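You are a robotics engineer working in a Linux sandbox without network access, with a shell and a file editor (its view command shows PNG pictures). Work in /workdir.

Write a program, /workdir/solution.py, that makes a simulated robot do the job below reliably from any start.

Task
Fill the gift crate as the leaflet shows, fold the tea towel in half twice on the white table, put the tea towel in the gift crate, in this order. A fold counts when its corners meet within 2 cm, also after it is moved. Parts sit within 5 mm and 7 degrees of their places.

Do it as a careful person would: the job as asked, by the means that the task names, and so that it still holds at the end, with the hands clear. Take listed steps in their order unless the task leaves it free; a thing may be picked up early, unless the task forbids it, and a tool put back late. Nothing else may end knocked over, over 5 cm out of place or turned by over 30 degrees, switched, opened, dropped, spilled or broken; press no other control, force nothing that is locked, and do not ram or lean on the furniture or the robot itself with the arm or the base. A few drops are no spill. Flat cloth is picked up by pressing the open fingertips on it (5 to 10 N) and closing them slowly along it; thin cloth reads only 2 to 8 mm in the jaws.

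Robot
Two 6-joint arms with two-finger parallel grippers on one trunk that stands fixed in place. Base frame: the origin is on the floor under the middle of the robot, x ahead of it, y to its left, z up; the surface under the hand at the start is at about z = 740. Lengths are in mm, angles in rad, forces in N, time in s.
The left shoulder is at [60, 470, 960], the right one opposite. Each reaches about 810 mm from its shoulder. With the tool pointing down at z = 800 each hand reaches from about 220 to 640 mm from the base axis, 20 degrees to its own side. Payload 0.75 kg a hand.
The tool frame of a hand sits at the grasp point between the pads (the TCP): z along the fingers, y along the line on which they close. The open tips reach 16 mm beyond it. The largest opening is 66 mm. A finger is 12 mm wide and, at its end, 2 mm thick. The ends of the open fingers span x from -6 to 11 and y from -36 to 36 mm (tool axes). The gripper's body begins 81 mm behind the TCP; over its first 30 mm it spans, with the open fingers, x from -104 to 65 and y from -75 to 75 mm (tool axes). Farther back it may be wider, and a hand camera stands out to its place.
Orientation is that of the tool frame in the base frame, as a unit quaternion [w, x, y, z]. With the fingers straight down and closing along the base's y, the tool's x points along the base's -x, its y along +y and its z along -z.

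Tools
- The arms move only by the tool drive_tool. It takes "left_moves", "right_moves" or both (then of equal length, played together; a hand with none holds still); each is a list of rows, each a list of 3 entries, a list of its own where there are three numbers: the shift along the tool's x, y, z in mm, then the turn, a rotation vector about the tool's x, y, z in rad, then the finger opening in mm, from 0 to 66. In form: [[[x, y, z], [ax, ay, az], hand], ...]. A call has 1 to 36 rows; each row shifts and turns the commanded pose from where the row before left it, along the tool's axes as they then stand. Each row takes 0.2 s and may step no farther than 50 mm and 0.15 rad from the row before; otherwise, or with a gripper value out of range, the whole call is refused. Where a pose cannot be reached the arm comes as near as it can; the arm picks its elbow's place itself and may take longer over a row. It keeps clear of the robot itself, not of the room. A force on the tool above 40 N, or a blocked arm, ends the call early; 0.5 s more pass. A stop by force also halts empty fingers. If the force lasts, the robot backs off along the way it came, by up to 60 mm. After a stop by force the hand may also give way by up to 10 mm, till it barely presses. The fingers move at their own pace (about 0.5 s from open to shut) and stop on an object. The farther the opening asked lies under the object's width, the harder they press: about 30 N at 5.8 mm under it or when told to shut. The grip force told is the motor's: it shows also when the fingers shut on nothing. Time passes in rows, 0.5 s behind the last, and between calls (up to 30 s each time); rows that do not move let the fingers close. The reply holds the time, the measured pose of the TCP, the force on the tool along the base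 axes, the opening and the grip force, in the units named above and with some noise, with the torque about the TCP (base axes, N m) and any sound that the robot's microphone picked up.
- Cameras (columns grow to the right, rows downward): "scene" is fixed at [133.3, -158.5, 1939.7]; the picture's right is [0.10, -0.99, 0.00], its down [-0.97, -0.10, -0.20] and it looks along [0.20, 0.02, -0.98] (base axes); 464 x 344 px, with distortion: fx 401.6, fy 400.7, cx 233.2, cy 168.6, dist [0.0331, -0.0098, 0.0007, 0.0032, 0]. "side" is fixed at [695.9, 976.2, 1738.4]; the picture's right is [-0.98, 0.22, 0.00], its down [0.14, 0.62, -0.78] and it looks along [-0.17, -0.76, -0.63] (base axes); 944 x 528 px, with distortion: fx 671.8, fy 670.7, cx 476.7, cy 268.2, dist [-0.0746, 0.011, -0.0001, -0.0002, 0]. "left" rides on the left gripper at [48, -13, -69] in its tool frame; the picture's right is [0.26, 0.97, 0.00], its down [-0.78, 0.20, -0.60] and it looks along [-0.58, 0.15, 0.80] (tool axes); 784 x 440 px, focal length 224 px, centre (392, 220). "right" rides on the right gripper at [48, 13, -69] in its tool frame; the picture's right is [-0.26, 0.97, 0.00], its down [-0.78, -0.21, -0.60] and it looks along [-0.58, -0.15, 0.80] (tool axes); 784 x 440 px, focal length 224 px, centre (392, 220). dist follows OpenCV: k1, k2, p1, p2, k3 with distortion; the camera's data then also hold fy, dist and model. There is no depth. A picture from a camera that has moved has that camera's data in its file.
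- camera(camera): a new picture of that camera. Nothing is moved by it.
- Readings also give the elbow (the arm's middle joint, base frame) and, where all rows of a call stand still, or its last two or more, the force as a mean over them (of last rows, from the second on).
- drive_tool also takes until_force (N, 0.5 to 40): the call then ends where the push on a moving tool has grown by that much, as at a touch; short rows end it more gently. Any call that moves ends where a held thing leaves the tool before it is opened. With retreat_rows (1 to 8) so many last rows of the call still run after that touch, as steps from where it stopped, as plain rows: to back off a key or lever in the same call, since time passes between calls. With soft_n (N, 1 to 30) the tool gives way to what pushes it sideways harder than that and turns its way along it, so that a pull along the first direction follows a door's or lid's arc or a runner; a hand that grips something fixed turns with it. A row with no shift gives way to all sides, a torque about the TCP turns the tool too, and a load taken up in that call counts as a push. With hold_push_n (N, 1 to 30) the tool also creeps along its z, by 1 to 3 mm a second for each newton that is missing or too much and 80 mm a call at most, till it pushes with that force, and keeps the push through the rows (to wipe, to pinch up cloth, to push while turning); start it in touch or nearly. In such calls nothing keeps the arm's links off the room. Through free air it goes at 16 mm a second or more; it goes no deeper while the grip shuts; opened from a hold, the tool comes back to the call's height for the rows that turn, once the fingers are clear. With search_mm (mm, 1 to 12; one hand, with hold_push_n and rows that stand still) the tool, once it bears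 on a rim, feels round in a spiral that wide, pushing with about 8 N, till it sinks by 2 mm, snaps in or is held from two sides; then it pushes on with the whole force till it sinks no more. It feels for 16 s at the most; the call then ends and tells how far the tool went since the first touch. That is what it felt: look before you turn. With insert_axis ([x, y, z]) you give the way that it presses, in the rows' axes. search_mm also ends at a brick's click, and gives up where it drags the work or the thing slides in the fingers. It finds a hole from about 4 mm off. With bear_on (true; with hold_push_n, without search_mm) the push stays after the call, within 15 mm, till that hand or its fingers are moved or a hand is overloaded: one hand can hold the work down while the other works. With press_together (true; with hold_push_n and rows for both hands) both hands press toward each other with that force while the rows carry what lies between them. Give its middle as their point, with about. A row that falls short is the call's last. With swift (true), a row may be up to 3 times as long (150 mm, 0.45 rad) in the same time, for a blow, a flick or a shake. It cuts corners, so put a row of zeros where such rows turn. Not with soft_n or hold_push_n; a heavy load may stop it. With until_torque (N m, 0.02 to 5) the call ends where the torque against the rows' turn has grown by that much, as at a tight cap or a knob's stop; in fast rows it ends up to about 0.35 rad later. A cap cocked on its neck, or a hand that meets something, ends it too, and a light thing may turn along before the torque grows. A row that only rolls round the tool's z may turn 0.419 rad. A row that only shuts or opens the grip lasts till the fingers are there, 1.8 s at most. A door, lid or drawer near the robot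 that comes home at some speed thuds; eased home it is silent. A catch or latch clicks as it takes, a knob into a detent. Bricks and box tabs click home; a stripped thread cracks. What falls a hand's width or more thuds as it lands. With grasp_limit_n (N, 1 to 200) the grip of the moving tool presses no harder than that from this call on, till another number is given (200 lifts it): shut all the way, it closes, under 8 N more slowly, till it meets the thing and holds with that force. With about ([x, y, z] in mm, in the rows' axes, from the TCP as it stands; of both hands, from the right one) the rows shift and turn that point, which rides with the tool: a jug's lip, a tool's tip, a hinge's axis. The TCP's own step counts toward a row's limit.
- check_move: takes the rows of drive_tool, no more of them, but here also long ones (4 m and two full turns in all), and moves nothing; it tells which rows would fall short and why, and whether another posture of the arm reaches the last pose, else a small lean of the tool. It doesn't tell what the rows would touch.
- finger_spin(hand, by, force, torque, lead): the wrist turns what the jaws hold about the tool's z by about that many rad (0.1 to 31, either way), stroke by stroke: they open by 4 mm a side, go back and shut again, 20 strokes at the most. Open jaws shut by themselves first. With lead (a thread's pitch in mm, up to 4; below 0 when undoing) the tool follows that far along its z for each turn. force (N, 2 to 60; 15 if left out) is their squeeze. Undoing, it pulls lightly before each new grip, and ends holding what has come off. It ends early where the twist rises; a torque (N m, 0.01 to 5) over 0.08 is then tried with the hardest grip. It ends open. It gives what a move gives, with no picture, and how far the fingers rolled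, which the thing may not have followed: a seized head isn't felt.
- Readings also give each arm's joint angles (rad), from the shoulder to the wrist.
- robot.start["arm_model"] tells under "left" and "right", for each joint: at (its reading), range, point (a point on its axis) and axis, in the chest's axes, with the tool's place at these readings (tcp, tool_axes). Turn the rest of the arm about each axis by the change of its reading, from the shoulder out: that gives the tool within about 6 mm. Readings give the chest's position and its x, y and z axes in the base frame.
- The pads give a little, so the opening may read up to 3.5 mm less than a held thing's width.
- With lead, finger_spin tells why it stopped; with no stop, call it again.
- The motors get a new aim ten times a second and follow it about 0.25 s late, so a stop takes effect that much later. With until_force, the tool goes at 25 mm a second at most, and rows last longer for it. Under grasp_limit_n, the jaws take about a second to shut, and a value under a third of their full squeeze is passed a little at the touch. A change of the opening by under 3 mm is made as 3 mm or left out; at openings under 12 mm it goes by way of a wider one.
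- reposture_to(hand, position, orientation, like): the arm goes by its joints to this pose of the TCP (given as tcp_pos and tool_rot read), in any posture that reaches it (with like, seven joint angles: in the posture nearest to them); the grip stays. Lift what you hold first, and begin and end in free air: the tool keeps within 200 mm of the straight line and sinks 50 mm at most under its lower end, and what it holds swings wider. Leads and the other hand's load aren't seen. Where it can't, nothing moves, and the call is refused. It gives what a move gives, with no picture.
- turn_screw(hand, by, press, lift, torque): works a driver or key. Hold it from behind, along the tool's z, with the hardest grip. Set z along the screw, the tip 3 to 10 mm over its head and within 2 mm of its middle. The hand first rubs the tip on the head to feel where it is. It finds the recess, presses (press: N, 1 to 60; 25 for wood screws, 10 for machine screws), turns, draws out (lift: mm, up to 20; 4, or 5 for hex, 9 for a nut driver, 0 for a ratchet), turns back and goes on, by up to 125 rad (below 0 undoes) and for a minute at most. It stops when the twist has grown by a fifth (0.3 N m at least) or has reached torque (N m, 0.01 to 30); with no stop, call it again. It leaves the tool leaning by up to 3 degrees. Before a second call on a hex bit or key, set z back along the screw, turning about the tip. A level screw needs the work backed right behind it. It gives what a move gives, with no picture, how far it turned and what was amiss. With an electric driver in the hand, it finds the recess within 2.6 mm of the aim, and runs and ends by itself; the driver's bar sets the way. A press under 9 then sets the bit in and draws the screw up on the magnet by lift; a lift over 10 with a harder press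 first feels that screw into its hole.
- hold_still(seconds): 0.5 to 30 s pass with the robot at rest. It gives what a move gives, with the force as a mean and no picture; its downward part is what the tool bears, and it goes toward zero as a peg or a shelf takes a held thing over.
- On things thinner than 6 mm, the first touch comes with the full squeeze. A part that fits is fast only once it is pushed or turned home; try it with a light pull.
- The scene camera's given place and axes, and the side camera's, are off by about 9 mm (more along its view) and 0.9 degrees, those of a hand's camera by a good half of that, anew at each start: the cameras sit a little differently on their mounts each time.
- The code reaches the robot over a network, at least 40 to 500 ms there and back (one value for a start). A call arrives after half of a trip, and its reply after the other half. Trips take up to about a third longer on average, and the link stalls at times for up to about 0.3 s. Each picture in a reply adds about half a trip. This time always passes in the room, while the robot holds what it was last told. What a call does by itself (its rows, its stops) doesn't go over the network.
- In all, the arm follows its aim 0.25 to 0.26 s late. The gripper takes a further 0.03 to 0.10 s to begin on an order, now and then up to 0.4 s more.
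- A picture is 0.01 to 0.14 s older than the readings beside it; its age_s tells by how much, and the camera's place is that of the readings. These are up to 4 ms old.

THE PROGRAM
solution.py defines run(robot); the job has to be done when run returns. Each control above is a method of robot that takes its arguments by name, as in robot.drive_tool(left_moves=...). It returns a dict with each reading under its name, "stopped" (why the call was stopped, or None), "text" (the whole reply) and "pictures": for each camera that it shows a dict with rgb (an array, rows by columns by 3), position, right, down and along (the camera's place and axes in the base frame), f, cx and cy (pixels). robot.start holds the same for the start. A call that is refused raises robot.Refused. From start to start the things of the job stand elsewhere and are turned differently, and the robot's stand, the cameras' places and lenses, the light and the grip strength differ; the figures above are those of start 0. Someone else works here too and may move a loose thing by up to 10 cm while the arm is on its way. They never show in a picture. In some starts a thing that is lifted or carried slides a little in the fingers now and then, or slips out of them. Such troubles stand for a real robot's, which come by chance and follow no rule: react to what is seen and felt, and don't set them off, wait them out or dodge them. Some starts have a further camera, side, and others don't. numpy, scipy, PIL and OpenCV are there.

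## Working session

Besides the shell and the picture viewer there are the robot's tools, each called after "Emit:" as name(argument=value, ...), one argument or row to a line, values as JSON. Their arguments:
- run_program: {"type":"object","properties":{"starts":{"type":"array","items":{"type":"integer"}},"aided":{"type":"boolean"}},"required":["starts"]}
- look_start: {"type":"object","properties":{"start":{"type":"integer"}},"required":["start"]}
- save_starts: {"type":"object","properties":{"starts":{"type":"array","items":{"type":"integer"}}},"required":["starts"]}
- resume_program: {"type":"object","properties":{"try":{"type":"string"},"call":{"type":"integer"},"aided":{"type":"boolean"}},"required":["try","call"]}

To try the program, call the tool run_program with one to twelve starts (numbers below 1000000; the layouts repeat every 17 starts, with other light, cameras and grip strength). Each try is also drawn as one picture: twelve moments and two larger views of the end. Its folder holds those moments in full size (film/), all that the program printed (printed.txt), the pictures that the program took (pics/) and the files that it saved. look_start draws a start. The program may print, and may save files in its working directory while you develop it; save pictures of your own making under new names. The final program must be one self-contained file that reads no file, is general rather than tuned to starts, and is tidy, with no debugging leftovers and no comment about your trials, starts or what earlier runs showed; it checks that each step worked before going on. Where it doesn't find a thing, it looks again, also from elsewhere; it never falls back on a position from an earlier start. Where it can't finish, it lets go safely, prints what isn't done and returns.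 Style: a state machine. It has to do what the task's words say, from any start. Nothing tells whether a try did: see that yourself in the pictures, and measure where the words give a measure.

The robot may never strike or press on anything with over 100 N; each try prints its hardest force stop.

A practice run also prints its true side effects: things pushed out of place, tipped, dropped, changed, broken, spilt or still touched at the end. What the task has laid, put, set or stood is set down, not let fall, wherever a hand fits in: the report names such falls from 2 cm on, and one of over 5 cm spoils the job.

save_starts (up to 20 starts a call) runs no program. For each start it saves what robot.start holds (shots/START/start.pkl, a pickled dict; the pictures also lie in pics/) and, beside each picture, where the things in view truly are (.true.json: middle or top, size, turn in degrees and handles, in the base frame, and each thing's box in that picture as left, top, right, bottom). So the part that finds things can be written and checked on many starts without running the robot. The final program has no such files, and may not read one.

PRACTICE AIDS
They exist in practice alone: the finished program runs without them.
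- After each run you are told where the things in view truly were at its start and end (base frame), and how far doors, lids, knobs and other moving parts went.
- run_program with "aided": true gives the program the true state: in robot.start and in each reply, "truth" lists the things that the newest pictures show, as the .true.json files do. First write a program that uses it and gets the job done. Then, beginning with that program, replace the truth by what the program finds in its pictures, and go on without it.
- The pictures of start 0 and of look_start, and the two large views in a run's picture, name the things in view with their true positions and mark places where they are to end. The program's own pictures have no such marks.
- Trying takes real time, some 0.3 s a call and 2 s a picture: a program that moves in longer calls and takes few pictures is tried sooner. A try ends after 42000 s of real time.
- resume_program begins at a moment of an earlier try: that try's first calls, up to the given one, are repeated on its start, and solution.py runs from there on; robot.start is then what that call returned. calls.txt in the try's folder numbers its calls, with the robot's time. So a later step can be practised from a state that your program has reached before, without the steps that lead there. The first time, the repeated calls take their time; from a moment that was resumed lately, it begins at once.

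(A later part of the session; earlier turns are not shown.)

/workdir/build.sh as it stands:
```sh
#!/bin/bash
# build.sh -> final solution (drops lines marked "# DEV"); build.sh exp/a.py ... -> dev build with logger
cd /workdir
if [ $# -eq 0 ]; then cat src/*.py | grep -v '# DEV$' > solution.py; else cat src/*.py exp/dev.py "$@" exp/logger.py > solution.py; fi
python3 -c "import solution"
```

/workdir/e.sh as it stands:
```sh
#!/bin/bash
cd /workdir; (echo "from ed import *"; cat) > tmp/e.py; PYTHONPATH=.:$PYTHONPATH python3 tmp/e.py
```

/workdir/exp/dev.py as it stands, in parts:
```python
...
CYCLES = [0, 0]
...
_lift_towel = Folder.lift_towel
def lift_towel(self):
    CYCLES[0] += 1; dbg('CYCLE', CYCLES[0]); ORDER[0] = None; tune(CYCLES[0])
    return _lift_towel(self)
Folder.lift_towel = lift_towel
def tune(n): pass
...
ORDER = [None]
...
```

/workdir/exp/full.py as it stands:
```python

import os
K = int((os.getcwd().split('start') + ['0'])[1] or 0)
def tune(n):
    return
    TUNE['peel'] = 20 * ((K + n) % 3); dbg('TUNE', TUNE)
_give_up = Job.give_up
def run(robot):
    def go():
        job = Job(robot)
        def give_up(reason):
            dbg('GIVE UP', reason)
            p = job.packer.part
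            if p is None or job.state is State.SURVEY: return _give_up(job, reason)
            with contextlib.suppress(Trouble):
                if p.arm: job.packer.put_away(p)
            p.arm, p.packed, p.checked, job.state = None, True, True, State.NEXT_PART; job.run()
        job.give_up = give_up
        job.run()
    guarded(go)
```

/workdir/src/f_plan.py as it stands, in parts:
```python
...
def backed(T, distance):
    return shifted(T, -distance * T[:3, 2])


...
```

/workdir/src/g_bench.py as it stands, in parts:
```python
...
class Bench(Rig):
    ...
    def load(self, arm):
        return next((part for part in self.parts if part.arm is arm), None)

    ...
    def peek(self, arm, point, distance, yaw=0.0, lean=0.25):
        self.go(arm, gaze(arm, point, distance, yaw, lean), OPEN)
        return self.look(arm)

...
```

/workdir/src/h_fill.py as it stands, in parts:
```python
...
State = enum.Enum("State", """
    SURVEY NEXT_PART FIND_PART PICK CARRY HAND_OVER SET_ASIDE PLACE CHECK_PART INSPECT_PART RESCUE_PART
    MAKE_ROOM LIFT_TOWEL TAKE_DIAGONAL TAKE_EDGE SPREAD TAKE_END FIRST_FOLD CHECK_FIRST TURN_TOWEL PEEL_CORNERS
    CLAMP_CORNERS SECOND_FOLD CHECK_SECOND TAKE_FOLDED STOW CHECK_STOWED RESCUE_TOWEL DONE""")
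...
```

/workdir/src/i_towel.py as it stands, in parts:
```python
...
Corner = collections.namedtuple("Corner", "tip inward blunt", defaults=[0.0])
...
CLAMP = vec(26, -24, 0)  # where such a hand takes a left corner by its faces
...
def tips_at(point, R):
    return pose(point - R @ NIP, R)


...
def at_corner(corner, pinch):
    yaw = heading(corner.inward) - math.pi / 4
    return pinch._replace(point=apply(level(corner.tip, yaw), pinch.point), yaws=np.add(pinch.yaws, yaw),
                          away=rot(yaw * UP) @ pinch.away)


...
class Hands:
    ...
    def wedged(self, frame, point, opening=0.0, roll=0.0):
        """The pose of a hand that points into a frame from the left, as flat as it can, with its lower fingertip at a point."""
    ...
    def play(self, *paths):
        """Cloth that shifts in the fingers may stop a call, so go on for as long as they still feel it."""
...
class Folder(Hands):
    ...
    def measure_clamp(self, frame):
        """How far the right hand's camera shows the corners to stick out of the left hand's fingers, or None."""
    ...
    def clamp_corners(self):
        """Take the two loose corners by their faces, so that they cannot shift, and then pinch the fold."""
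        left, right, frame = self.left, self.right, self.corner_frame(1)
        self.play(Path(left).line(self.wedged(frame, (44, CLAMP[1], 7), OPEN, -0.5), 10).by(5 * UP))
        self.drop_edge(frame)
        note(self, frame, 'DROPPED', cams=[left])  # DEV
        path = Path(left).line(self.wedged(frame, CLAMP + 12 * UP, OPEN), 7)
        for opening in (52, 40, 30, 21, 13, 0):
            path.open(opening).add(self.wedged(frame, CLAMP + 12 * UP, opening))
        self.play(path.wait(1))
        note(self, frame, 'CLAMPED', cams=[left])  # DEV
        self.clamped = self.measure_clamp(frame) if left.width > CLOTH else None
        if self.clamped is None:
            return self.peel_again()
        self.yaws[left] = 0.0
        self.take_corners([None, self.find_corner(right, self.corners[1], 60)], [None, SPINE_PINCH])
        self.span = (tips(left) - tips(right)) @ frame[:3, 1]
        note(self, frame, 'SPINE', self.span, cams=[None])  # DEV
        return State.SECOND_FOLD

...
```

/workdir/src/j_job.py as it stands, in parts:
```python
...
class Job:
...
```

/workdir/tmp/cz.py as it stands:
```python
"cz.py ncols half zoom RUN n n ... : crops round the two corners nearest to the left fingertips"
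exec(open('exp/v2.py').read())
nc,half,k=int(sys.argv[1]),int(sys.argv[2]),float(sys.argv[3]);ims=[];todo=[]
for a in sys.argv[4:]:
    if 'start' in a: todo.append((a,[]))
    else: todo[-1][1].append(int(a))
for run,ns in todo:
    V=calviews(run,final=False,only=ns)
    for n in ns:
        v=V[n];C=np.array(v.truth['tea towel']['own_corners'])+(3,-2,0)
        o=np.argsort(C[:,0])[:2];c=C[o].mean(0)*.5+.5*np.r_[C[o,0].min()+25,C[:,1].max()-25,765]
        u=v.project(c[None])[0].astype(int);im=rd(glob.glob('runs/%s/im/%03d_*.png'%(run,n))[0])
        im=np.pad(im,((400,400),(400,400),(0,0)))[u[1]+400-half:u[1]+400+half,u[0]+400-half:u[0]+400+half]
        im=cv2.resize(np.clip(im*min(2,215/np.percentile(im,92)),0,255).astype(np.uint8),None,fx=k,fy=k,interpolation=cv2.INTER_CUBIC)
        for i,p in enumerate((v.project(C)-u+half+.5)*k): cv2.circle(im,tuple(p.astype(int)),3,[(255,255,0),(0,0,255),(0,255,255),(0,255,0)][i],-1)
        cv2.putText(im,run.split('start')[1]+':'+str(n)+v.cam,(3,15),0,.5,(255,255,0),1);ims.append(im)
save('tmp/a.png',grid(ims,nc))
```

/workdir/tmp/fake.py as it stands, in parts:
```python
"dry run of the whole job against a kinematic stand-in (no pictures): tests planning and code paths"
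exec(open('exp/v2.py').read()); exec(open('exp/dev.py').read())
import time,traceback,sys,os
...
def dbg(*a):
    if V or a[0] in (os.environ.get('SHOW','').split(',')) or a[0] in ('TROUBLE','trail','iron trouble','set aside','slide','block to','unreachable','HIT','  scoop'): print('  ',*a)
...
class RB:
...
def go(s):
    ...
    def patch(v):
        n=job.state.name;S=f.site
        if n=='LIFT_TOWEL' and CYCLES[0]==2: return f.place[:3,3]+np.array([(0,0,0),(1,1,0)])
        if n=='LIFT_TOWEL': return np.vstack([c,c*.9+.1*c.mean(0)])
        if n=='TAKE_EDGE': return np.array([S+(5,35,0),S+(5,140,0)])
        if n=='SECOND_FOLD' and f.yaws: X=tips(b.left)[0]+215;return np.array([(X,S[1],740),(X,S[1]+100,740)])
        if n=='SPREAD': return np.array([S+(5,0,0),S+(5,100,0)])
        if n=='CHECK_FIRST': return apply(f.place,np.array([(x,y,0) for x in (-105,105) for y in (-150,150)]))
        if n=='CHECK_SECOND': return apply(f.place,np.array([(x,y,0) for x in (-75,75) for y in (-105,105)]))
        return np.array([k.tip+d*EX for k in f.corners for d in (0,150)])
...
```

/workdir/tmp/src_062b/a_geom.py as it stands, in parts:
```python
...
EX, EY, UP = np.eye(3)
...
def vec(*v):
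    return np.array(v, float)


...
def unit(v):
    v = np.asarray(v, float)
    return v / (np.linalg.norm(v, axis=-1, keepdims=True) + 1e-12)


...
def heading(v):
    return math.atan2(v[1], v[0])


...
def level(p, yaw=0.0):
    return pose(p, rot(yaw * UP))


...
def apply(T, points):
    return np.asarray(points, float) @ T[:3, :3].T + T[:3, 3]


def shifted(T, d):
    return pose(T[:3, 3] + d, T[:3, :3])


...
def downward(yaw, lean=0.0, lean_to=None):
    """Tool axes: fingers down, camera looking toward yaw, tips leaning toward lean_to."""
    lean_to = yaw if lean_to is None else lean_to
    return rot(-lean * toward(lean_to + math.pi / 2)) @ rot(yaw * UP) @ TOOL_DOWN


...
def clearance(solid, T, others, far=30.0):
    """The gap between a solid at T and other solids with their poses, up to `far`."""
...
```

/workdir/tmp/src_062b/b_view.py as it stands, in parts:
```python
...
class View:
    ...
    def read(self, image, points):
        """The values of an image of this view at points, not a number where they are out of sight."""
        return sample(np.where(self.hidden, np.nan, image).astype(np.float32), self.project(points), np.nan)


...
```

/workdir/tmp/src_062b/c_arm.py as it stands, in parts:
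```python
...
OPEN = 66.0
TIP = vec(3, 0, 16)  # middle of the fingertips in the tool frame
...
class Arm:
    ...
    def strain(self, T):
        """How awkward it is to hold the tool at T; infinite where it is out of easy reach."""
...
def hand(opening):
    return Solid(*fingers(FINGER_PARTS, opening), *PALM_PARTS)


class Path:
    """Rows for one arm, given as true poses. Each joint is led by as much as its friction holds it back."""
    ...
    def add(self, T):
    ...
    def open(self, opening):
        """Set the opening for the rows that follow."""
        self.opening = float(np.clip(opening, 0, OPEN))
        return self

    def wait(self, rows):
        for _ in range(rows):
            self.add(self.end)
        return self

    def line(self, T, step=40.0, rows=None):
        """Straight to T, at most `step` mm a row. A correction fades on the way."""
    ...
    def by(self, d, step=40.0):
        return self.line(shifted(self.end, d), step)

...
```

```bash
cd /workdir; python tmp/cz.py 4 150 1.45 061_start385 1305 1310 1312 1314 061_start382 538 543 545 547 061_start386 867 872 874 876
```

```text
(no output)
```

View /workdir/tmp/a.png

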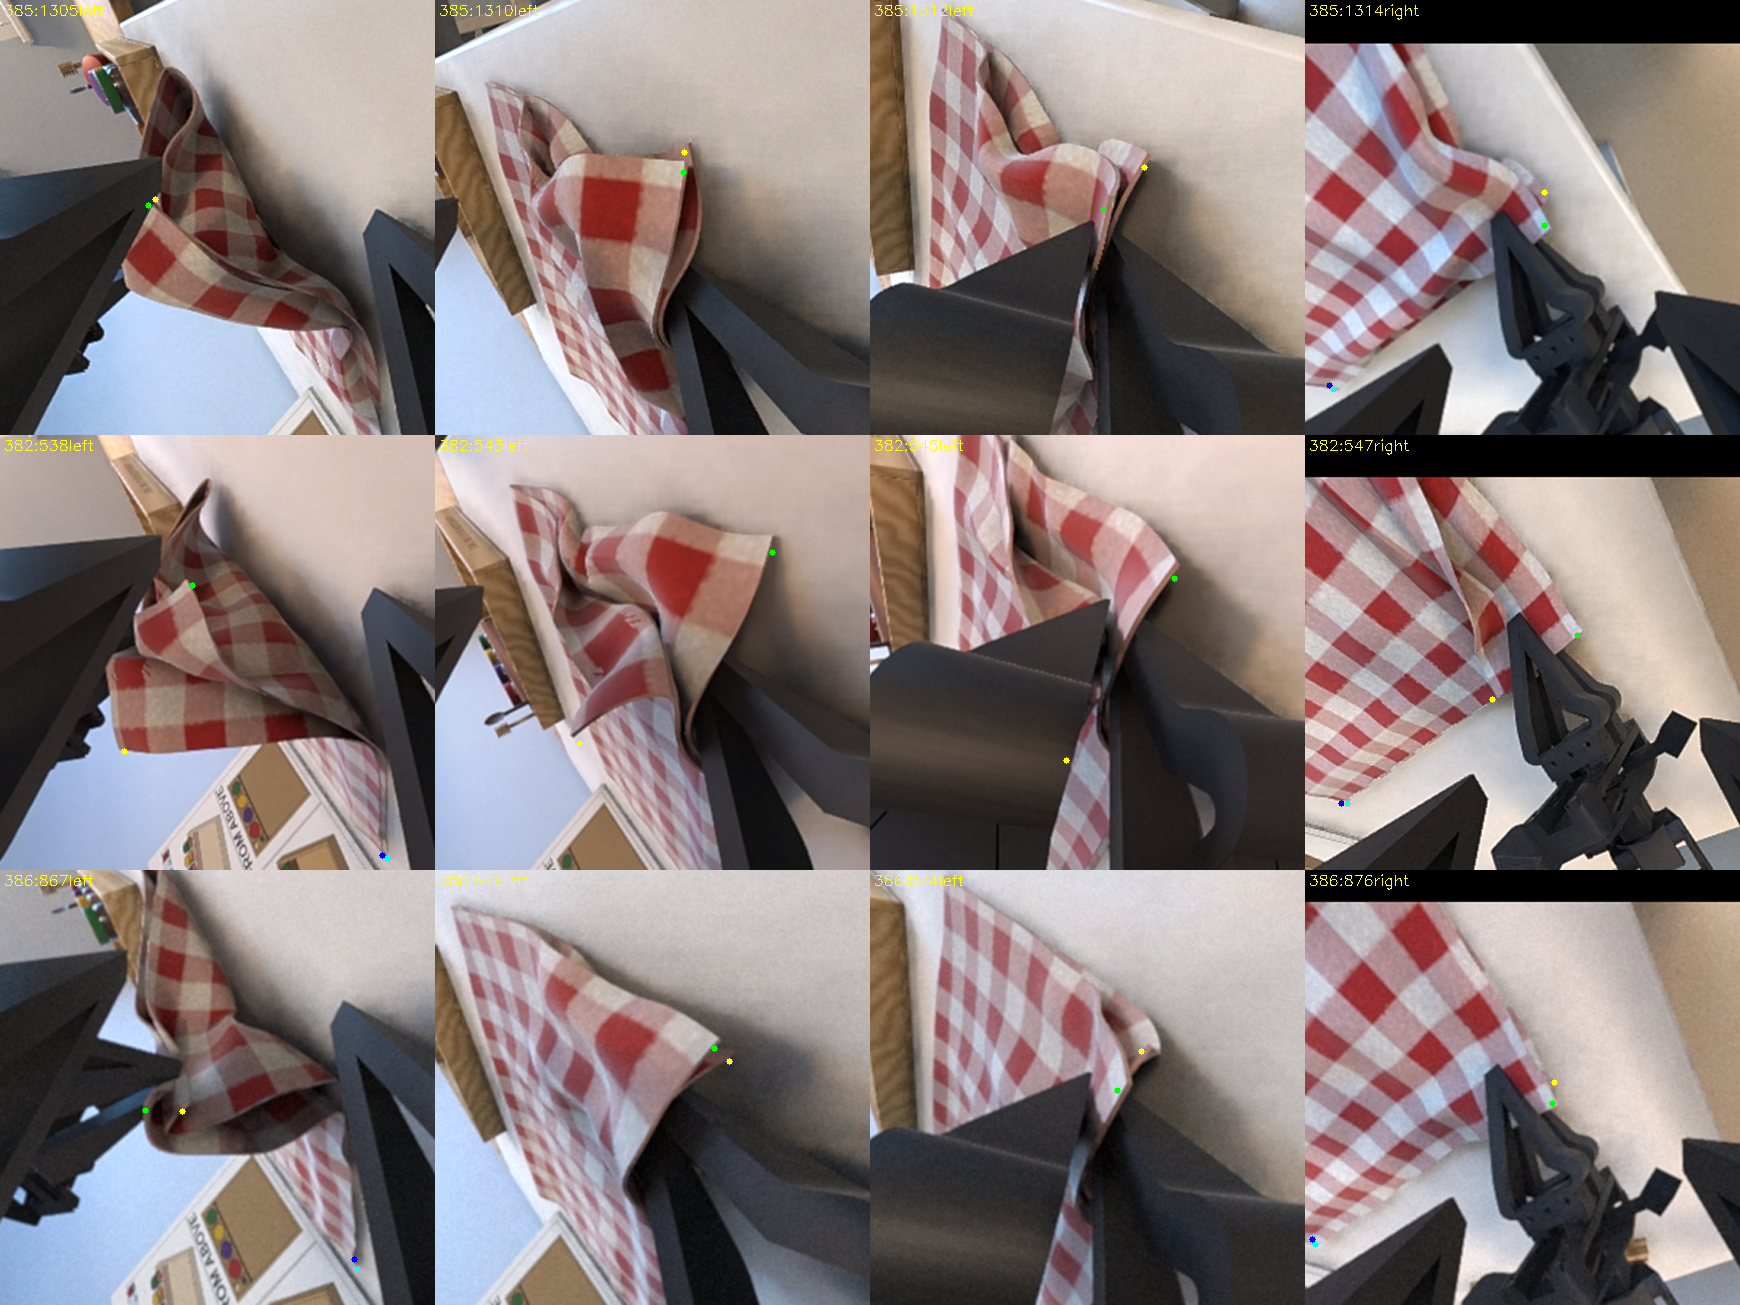

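```bash
cd /workdir; ./e.sh <<'E'
cut('i_towel', '''        path = Path(left).line(self.wedged(frame, CLAMP + 12 * UP, OPEN), 7)''', '''        self.play(path.wait(1))''', '''        # The upper finger comes down from behind, so that it lays an edge that still stands up forward.
        path = Path(left)
        for roll in (0, 0.6):
            path.line(self.wedged(frame, (44, CLAMP[1], 12), OPEN, roll), 14)
        for opening, x, roll in ((52, 44, 0.6), (40, 44, 0.6), (30, 42, 0.6), (22, 38, 0.48), (17, 34, 0.36), (14, 30, 0.24),
                                 (14, 27, 0.12), (14, CLAMP[0], 0), (0, CLAMP[0], 0)):
            path.open(opening).add(self.wedged(frame, (x, CLAMP[1], 12), opening, roll))
''')
sub('i_towel', '''        self.clamped = self.measure_clamp(frame) if''', '''        self.bench.peek(right, apply(frame, (30, -50, 12)), 200, lean=0.15); dbg('OVER', frame[:2, 3], heading(frame[:3, 0]), self.stripes)  # DEV
        self.clamped = self.measure_clamp(frame) if''')
cut('exp/full.py', 'def tune(n):', '_give_up =', '''def tune(n):
    global PEEL_PINCH
    PEEL_PINCH = PEEL_PINCH._replace(point=vec((42, 29)[(K + n) % 2], 40, 0)); dbg('TUNE', PEEL_PINCH.point)
''')
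E
./build.sh exp/full.py; cat > tmp/x.py <<'E'
def tune(n):
    global PEEL_PINCH
    PEEL_PINCH = PEEL_PINCH._replace(point=vec((42, 29)[n % 2], 40, 0))
E
(EXP=tmp/x.py SHOW='  wedged' python tmp/fake.py -t -2 -v 7 > tmp/f1.txt 2>&1 & EXP=tmp/x.py python tmp/fake.py -t -2 9 10 11 13 14 6 > tmp/f2.txt 2>&1; wait); grep -A45 -m1 "== CLAMP_CORNERS" tmp/f1.txt | cut -c1-150; grep -c hit tmp/f1.txt;  grep  hit tmp/f1.txt | head -20; cat tmp/f2.txt | cut -c1-170
```

```text
   == CLAMP_CORNERS
     wedged [ 44. -24.   7.] 0.48 1.1340905131218304
     hit right 5 6 -1 [350. -15. 789.] [11]
     hit right 0 9 -6 [350. -15. 789.] [11]
     hit right 1 9 -6 [350. -15. 789.] [11]
     hit right 2 9 -5 [350. -19. 794.] [11]
     hit right 3 9 -2 [350. -23. 798.] [11]
     hit right 4 9 0 [350. -27. 802.] [11]
   HIT CLAMP_CORNERS -6 None
   DROPPED [66.0, 18.0] (-302, -17, -740) 0
     wedged [ 44. -24.  12.] 0.39 1.0998901009102509
     wedged [ 44. -24.  12.] 0.5 0.9181088636425467
     wedged [ 44. -24.  12.] 0.54 0.885312821345991
     wedged [ 44. -24.  12.] 0.57 0.875345886279039
     wedged [ 42. -24.  12.] 0.6 0.880993961423037
     wedged [ 38. -24.  12.] 0.63 0.908001932646809
     wedged [ 34. -24.  12.] 0.65 0.9387909818645054
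     wedged [ 30. -24.  12.] 0.63 0.9640365364086332
     wedged [ 27. -24.  12.] 0.62 0.9838784312744326
     wedged [ 26. -24.  12.] 0.6 0.9987285961559617
     wedged [ 26. -24.  12.] 0.65 1.0010052002949799
   CLAMPED [2, 18.0] (-302, -17, -740) 0
   OVER [305.  15.] 0.0 [ 6. 12.]
     clamp 900 26.0 -24.0 true
     aim ('right', array([ 345., -165.,  743.]), 90, 7)
      off [ 0. -0.  0.  0.  0.  0.]
     pressed (2, 0.1, array([-1., -2., -6.]), 1) [0. 0. 0.]
     lifted [2] [0. 0. 0.]
   SPINE 155.60045011652855 [2, 2] (-302, -17, -740) 0
   == SECOND_FOLD
     wedged [ 13. -25.  45.] 0.42 1.1694138324795287
     wedged [-14. -25. 112.] 0.3 1.2613288168460501
   RAISED [2, 2] (-302, -17, -740) 0
   F2 dist [217, 202]
     wedged [-143.  -27.  108.] 0.3 1.0488387922888442
     wedged [-80. -27.  62.] 0.3 1.000214155563007
     wedged [-44. -27.  28.] 0.54 1.0284394417714224
   HOVER [2, 2] (-500, -18, -740) 0
     wedged [-28. -27.  17.] 0.6 1.1605819498540617
      off [ 0. -0.  0. -0.  0.  0.] [0. 0. 0. 0. 0. 0.]
   set [2, 2] (-500, -18, -740) 0
   SET [0. 0. 0.] [2, 2] (-500, -18, -740) 0
     patted 2 [0. 0. 0.] 0
   LEFT OFF [14.0, 2] (-500, -18, -740) 0
   OBLIQUE before [503.29  15.98] 0.0
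   DOWN before [503.29  15.98] 0.0
20
     hit right 0 109 -2 [ 433. -351.  780.] [3]
     hit right 1 109 -4 [ 433. -353.  780.] [3]
     hit right 2 109 -4 [ 433. -355.  780.] [3]
     hit right 3 109 -4 [ 433. -357.  780.] [3]
     hit right 4 109 -3 [ 433. -359.  780.] [3]
     hit right 5 109 -3 [ 433. -361.  780.] [3]
     hit right 6 109 -3 [ 433. -363.  780.] [3]
     hit right 7 109 -2 [ 433. -365.  780.] [3]
     hit right 5 6 -1 [350. -15. 789.] [11]
     hit right 0 9 -6 [350. -15. 789.] [11]
     hit right 1 9 -6 [350. -15. 789.] [11]
     hit right 2 9 -5 [350. -19. 794.] [11]
     hit right 3 9 -2 [350. -23. 798.] [11]
     hit right 4 9 0 [350. -27. 802.] [11]
     hit right 5 6 -1 [350. -15. 789.] [11]
     hit right 0 9 -6 [350. -15. 789.] [11]
     hit right 1 9 -6 [350. -15. 789.] [11]
     hit right 2 9 -5 [350. -19. 794.] [11]
     hit right 3 9 -2 [350. -23. 798.] [11]
     hit right 4 9 0 [350. -27. 802.] [11]
   HIT CLAMP_CORNERS -6 None
   TROUBLE CHECK_STOWED again [('check_stowed', 965), ('again', 91)]
   HIT CLAMP_CORNERS -6 None
The crate is filled, and the folded towel lies in it.
9 DONE sim 766 cpu 15
   HIT CLAMP_CORNERS -6 None
   TROUBLE CHECK_STOWED again [('check_stowed', 965), ('again', 91)]
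   HIT CLAMP_CORNERS -6 None
The crate is filled, and the folded towel lies in it.
10 DONE sim 765 cpu 14
   slide [   0.   -175.56    0.  ] 88.0 None
   HIT MAKE_ROOM -4 None
   slide [0. 4. 0.] 88.0 None
   HIT CLAMP_CORNERS -6 None
   TROUBLE CHECK_STOWED again [('check_stowed', 965), ('again', 91)]
   HIT CLAMP_CORNERS -6 None
The crate is filled, and the folded towel lies in it.
11 DONE sim 817 cpu 15
   HIT CLAMP_CORNERS -6 None
   TROUBLE CHECK_STOWED again [('check_stowed', 965), ('again', 91)]
   HIT CLAMP_CORNERS -6 None
The crate is filled, and the folded towel lies in it.
13 DONE sim 774 cpu 16
   HIT CLAMP_CORNERS -6 None
   TROUBLE CHECK_STOWED again [('check_stowed', 965), ('again', 91)]
   HIT CLAMP_CORNERS -6 None
The crate is filled, and the folded towel lies in it.
14 DONE sim 761 cpu 16
   HIT CLAMP_CORNERS -6 None
   TROUBLE CHECK_STOWED again [('check_stowed', 965), ('again', 91)]
   HIT CLAMP_CORNERS -6 None
The crate is filled, and the folded towel lies in it.
6 DONE sim 810 cpu 17
```

```bash
cd /workdir; cat > tmp/cl.py <<'E'
exec(open('tmp/fake.py').read().split('def go(s)')[0])
r=RB();r.start,th=load(0);job=Job(r);b=job.bench;f=job.folder;b.edges=(270,445)
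frame=level((305,15,740));c=Corner(frame[:3,3],unit((1,-1,0)))
for y in (42,29):
    pinch=at_corner(c,PEEL_PINCH._replace(point=vec(y,40,0)))
    up=tips_at(pinch.point+30*EX+55*UP,downward(math.pi/2,.5));low=shifted(up,-25*EX-24*UP)
    for roll in (-.5,-.7,-.9):
        for x in (44,38):
            L=shifted(f.wedged(frame,(x,-24,7),OPEN,roll),5*UP)
            print(y,roll,x,round(b.left.strain(L),1),round(math.asin(-L[2,2]),2),[round(clearance(hand(w),T,[(hand(OPEN),L)]),0) for w,T in ((3,up),(3,low),(18,low),(18,backed(low,20)))])
E
python tmp/cl.py
```

```text
42 -0.5 44 1.1 0.48 [np.float64(27.0), np.float64(5.0), np.float64(-2.0), np.float64(6.0)]
42 -0.5 38 1.1 0.48 [np.float64(29.0), np.float64(8.0), np.float64(3.0), np.float64(10.0)]
42 -0.7 44 1.2 0.47 [30.0, np.float64(16.0), np.float64(10.0), np.float64(18.0)]
42 -0.7 38 1.2 0.47 [30.0, np.float64(16.0), np.float64(15.0), np.float64(21.0)]
42 -0.9 44 1.3 0.5 [np.float64(28.0), np.float64(14.0), np.float64(15.0), np.float64(25.0)]
42 -0.9 38 1.3 0.5 [np.float64(29.0), np.float64(15.0), np.float64(16.0), np.float64(29.0)]
29 -0.5 44 1.1 0.48 [np.float64(18.0), np.float64(-1.0), np.float64(-6.0), np.float64(-1.0)]
29 -0.5 38 1.1 0.48 [np.float64(22.0), np.float64(4.0), np.float64(-2.0), np.float64(4.0)]
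29 -0.7 44 1.2 0.47 [np.float64(28.0), np.float64(10.0), np.float64(5.0), np.float64(12.0)]
29 -0.7 38 1.2 0.47 [30.0, np.float64(10.0), np.float64(9.0), np.float64(16.0)]
29 -0.9 44 1.3 0.5 [np.float64(21.0), np.float64(10.0), np.float64(10.0), np.float64(21.0)]
29 -0.9 38 1.3 0.5 [np.float64(20.0), np.float64(9.0), np.float64(10.0), np.float64(24.0)]
```

```bash
cd /workdir; cat >> tmp/cl.py <<'E'
print()
for z,o,roll in ((7,66,-.5),(7,66,-.75),(12,66,0),(12,66,.6),(12,52,.6),(12,30,.6),(12,22,.48),(12,14,0)):
    L=f.wedged(frame,(44,-24,z),o,roll);P=apply(L,hand(o).points);i=P[:,2].argmin()
    print(z,o,roll,round(math.asin(-L[2,2]),2),(P[i]-frame[:3,3]).round(1),hand(o).points[i].round(),'upper',(apply(L,TIP+np.sign(L[2,1])*o/2*EY)-frame[:3,3]).round())
E
python tmp/cl.py | tail -8
```

```text
7 66 -0.5 0.48 [ 39.7 -22.7   2.4] [ 9. 35. 17.] upper [ 12. -51.  58.]
7 66 -0.75 0.47 [44.1 46.1  1. ] [ 28.  60. -44.] upper [ -1. -46.  50.]
12 66 0 0.39 [27.  34.4  6.8] [ 20.  60. -36.] upper [ 44. -49.  73.]
12 66 0.6 0.5 [47.9 10.5  7. ] [-12.  48. -12.] upper [ 81. -50.  60.]
12 52 0.6 0.54 [ 46.2 -22.8   8.1] [-1. 28. 17.] upper [ 73. -46.  49.]
12 30 0.6 0.6 [ 46.6 -14.2   8.8] [-4. 20. 10.] upper [ 61. -38.  32.]
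12 22 0.48 0.63 [ 47.5 -24.5   9.3] [-1. 11. 18.] upper [ 54. -35.  28.]
12 14 0 0.6 [79.  94.5 10.6] [-32.  75. -81.] upper [ 44. -32.  24.]
```

```bash
cd /workdir; ./e.sh <<'E'
sub('i_towel', '''(44, CLAMP[1], 7), OPEN, -0.5), 10).by(5 * UP))''', '''(44, CLAMP[1], 8), OPEN, -0.7), 10).by(4 * UP))''')
E
./build.sh exp/full.py; (EXP=tmp/x.py python tmp/fake.py  -2 7 2 3 > tmp/f1.txt 2>&1 & EXP=tmp/x.py python tmp/fake.py -2 9 10 13 14  > tmp/f2.txt 2>&1; wait);  cat tmp/f1.txt tmp/f2.txt | grep -v "again\|The crate"| cut -c1-170
cp -r src tmp/src_063; cat exp/logger.py | head -60
```

```text
   slide [   0.   -211.17    0.  ] -6.0 None
   HIT MAKE_ROOM -4 yellow jar
   slide [0. 4. 0.] -6.0 None
7 DONE sim 1091 cpu 33
   slide [  0.   -50.56   0.  ] -92.0 None
   HIT MAKE_ROOM -4 red jar
   slide [0. 4. 0.] -92.0 None
2 DONE sim 1016 cpu 31
3 DONE sim 1043 cpu 31
9 DONE sim 1016 cpu 31
10 DONE sim 1009 cpu 32
13 DONE sim 1008 cpu 31
14 DONE sim 991 cpu 30

import pickle as _pk, time as _time
np.set_printoptions(precision=2, suppress=True, linewidth=200)
class _Log:
    def __init__(s, robot):
        s._r = robot; s.start = robot.start; s.Refused = robot.Refused; s.n = 0
        s.f = open('log.pkl', 'wb'); s.t0 = _time.time(); s.truth = {}; s.now = 0
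        import os; os.makedirs('im', exist_ok=True)
        s._put('start', {}, robot.start)
    def _put(s, name, kw, r):
        d = dict(r); d['pictures'] = {}
        s.now = r.get('time_s', s.now)
        for t in r.get('truth') or []: s.truth[t['name'] + ('_top' if 'top' in t else '')] = t
        for c, p in (r.get('pictures') or {}).items():
            fn = 'im/%03d_%s.png' % (s.n, c); cv2.imwrite(fn, np.ascontiguousarray(p['rgb'][..., ::-1]))
            d['pictures'][c] = dict(p, rgb=fn)
        _pk.dump((s.n, name, kw, d, _time.time() - s.t0), s.f); s.f.flush()
    def __getattr__(s, name):
        def call(**kw):
            r = getattr(s._r, name)(**kw); s.n += 1; s._put(name, kw, r); return r
        return call
_run = run
def run(robot):
    global LOG
    LOG = _Log(robot); print('began', _time.strftime('%H:%M:%S'))
    try: _run(LOG)
    finally: print('ended', _time.strftime('%H:%M:%S'), 'real', round(_time.time() - LOG.t0), 'cpu', round(_time.process_time()), 'sim', LOG.now)
_dbg = None
def dbg(*a):
    global _dbg
    if _dbg is None: _dbg = open('dbg.txt', 'w')
    print('[%d %.0fs]' % (LOG.n, LOG.now), *[round(float(x), 2) if isinstance(x, (float, np.floating)) else x for x in a], file=_dbg, flush=True)
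_views = []
_look = Rig.look
def _look2(self, arm=None, alone=False):
    v = _look(self, arm, alone); v.n = LOG.n
    _views.append((LOG.n, v.placed, v.owner, v.T.copy(), np.packbits(v.hidden > 0), None if arm is None else arm.pose)); return v
Rig.look = _look2
_run2 = run
def run(robot):
    try: _run2(robot)
    finally: _pk.dump({n: (pl(o.error), T, h, P) for n, pl, o, T, h, P in _views}, open('views.pkl', 'wb'))
```

```bash
cd /workdir; ./e.sh <<'E'
cut('exp/dev.py', '''def lift_towel(self):''', '''Folder.lift_towel = lift_towel''', '''UNSTOWED = [False]
def lift_towel(self):
    if not UNSTOWED[0]: CYCLES[0] += 1; dbg('CYCLE', CYCLES[0]); ORDER[0] = None; tune(CYCLES[0])
    state = None
    try: state = _lift_towel(self); return state
    finally: UNSTOWED[0] = state is State.RESCUE_TOWEL
''')
sub('tmp/fake.py', "and CYCLES[0]==2:", "and CYCLES[0]==2 and not UNSTOWED[0]:")
E
./build.sh exp/full.py; EXP=tmp/x.py SHOW=CYCLE,IRON python tmp/fake.py -t -2 9 | cut -c1-150; grep -n "def run\b\|def run(" -A32 src/d_rig.py | head -70
```

```text
   CYCLE 1
   IRON B 0
   IRON C 0
   IRON A 0
   TROUBLE CHECK_STOWED again [('check_stowed', 965), ('again', 91)]
   CYCLE 2
   IRON A 0
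   IRON C 0
The crate is filled, and the folded towel lies in it.
9 DONE sim 760 cpu 16
153:    def run(self, *paths):
154-        """Play paths together. Returns None, or why they were stopped; the paths then keep the rows that are left."""
155-        paths = [path for path in paths if path.rows]
156-        total = max((len(path.rows) for path in paths), default=0)
157-        for first in range(0, total, 36):
158-            moves, swift, states = {}, False, {}
159-            for path in paths:
160-                rows = [path.rows[min(i, len(path.rows) - 1)] for i in range(first, min(first + 36, total))]
161-                steps = [inv(before) @ row[0] for before, row in zip([path.arm.command] + [row[0] for row in rows], rows)]
162-                steps = [(step[:3, 3], rotvec(step[:3, :3])) for step in steps]
163-                swift |= any(norm(shift) > 49.9 or norm(turn) > 0.149 for shift, turn in steps)
164-                moves[path.arm.side + "_moves"] = [[np.round(shift, 4).tolist(), np.round(turn, 6).tolist(), row[1]]
165-                                                   for (shift, turn), row in zip(steps, rows)]
166-                states[path.arm] = rows[-1]
167-            try:
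168-                reply = self.robot.drive_tool(**moves, **({"swift": True} if swift else {}))
169-            except self.robot.Refused as refusal:
170-                return f"the move is refused ({refusal})"
171-            for arm, state in states.items():
172-                arm.command, arm.opening, arm.aim, arm.trim, arm.play = state
173-            for arm in self.arms:
174-                arm.read(reply)
175-            if reply["stopped"]:
176-                dbg('STOP', reply["stopped"])  # DEV
177-                row = re.search(r"row (\d+)", reply["stopped"])
178-                for path in paths:
179-                    path.arm.rest()
180-                    path.rows = path.rows[first + (int(row[1]) - 1 if row else 36):] or path.rows[-1:]
181-                return reply["stopped"]
182-            if "out of reach" in reply["text"]:
183-                dbg('STOP', re.search(".*out of reach.*", reply["text"])[0])  # DEV
184-                for path in paths:
185-                    path.arm.rest()
```

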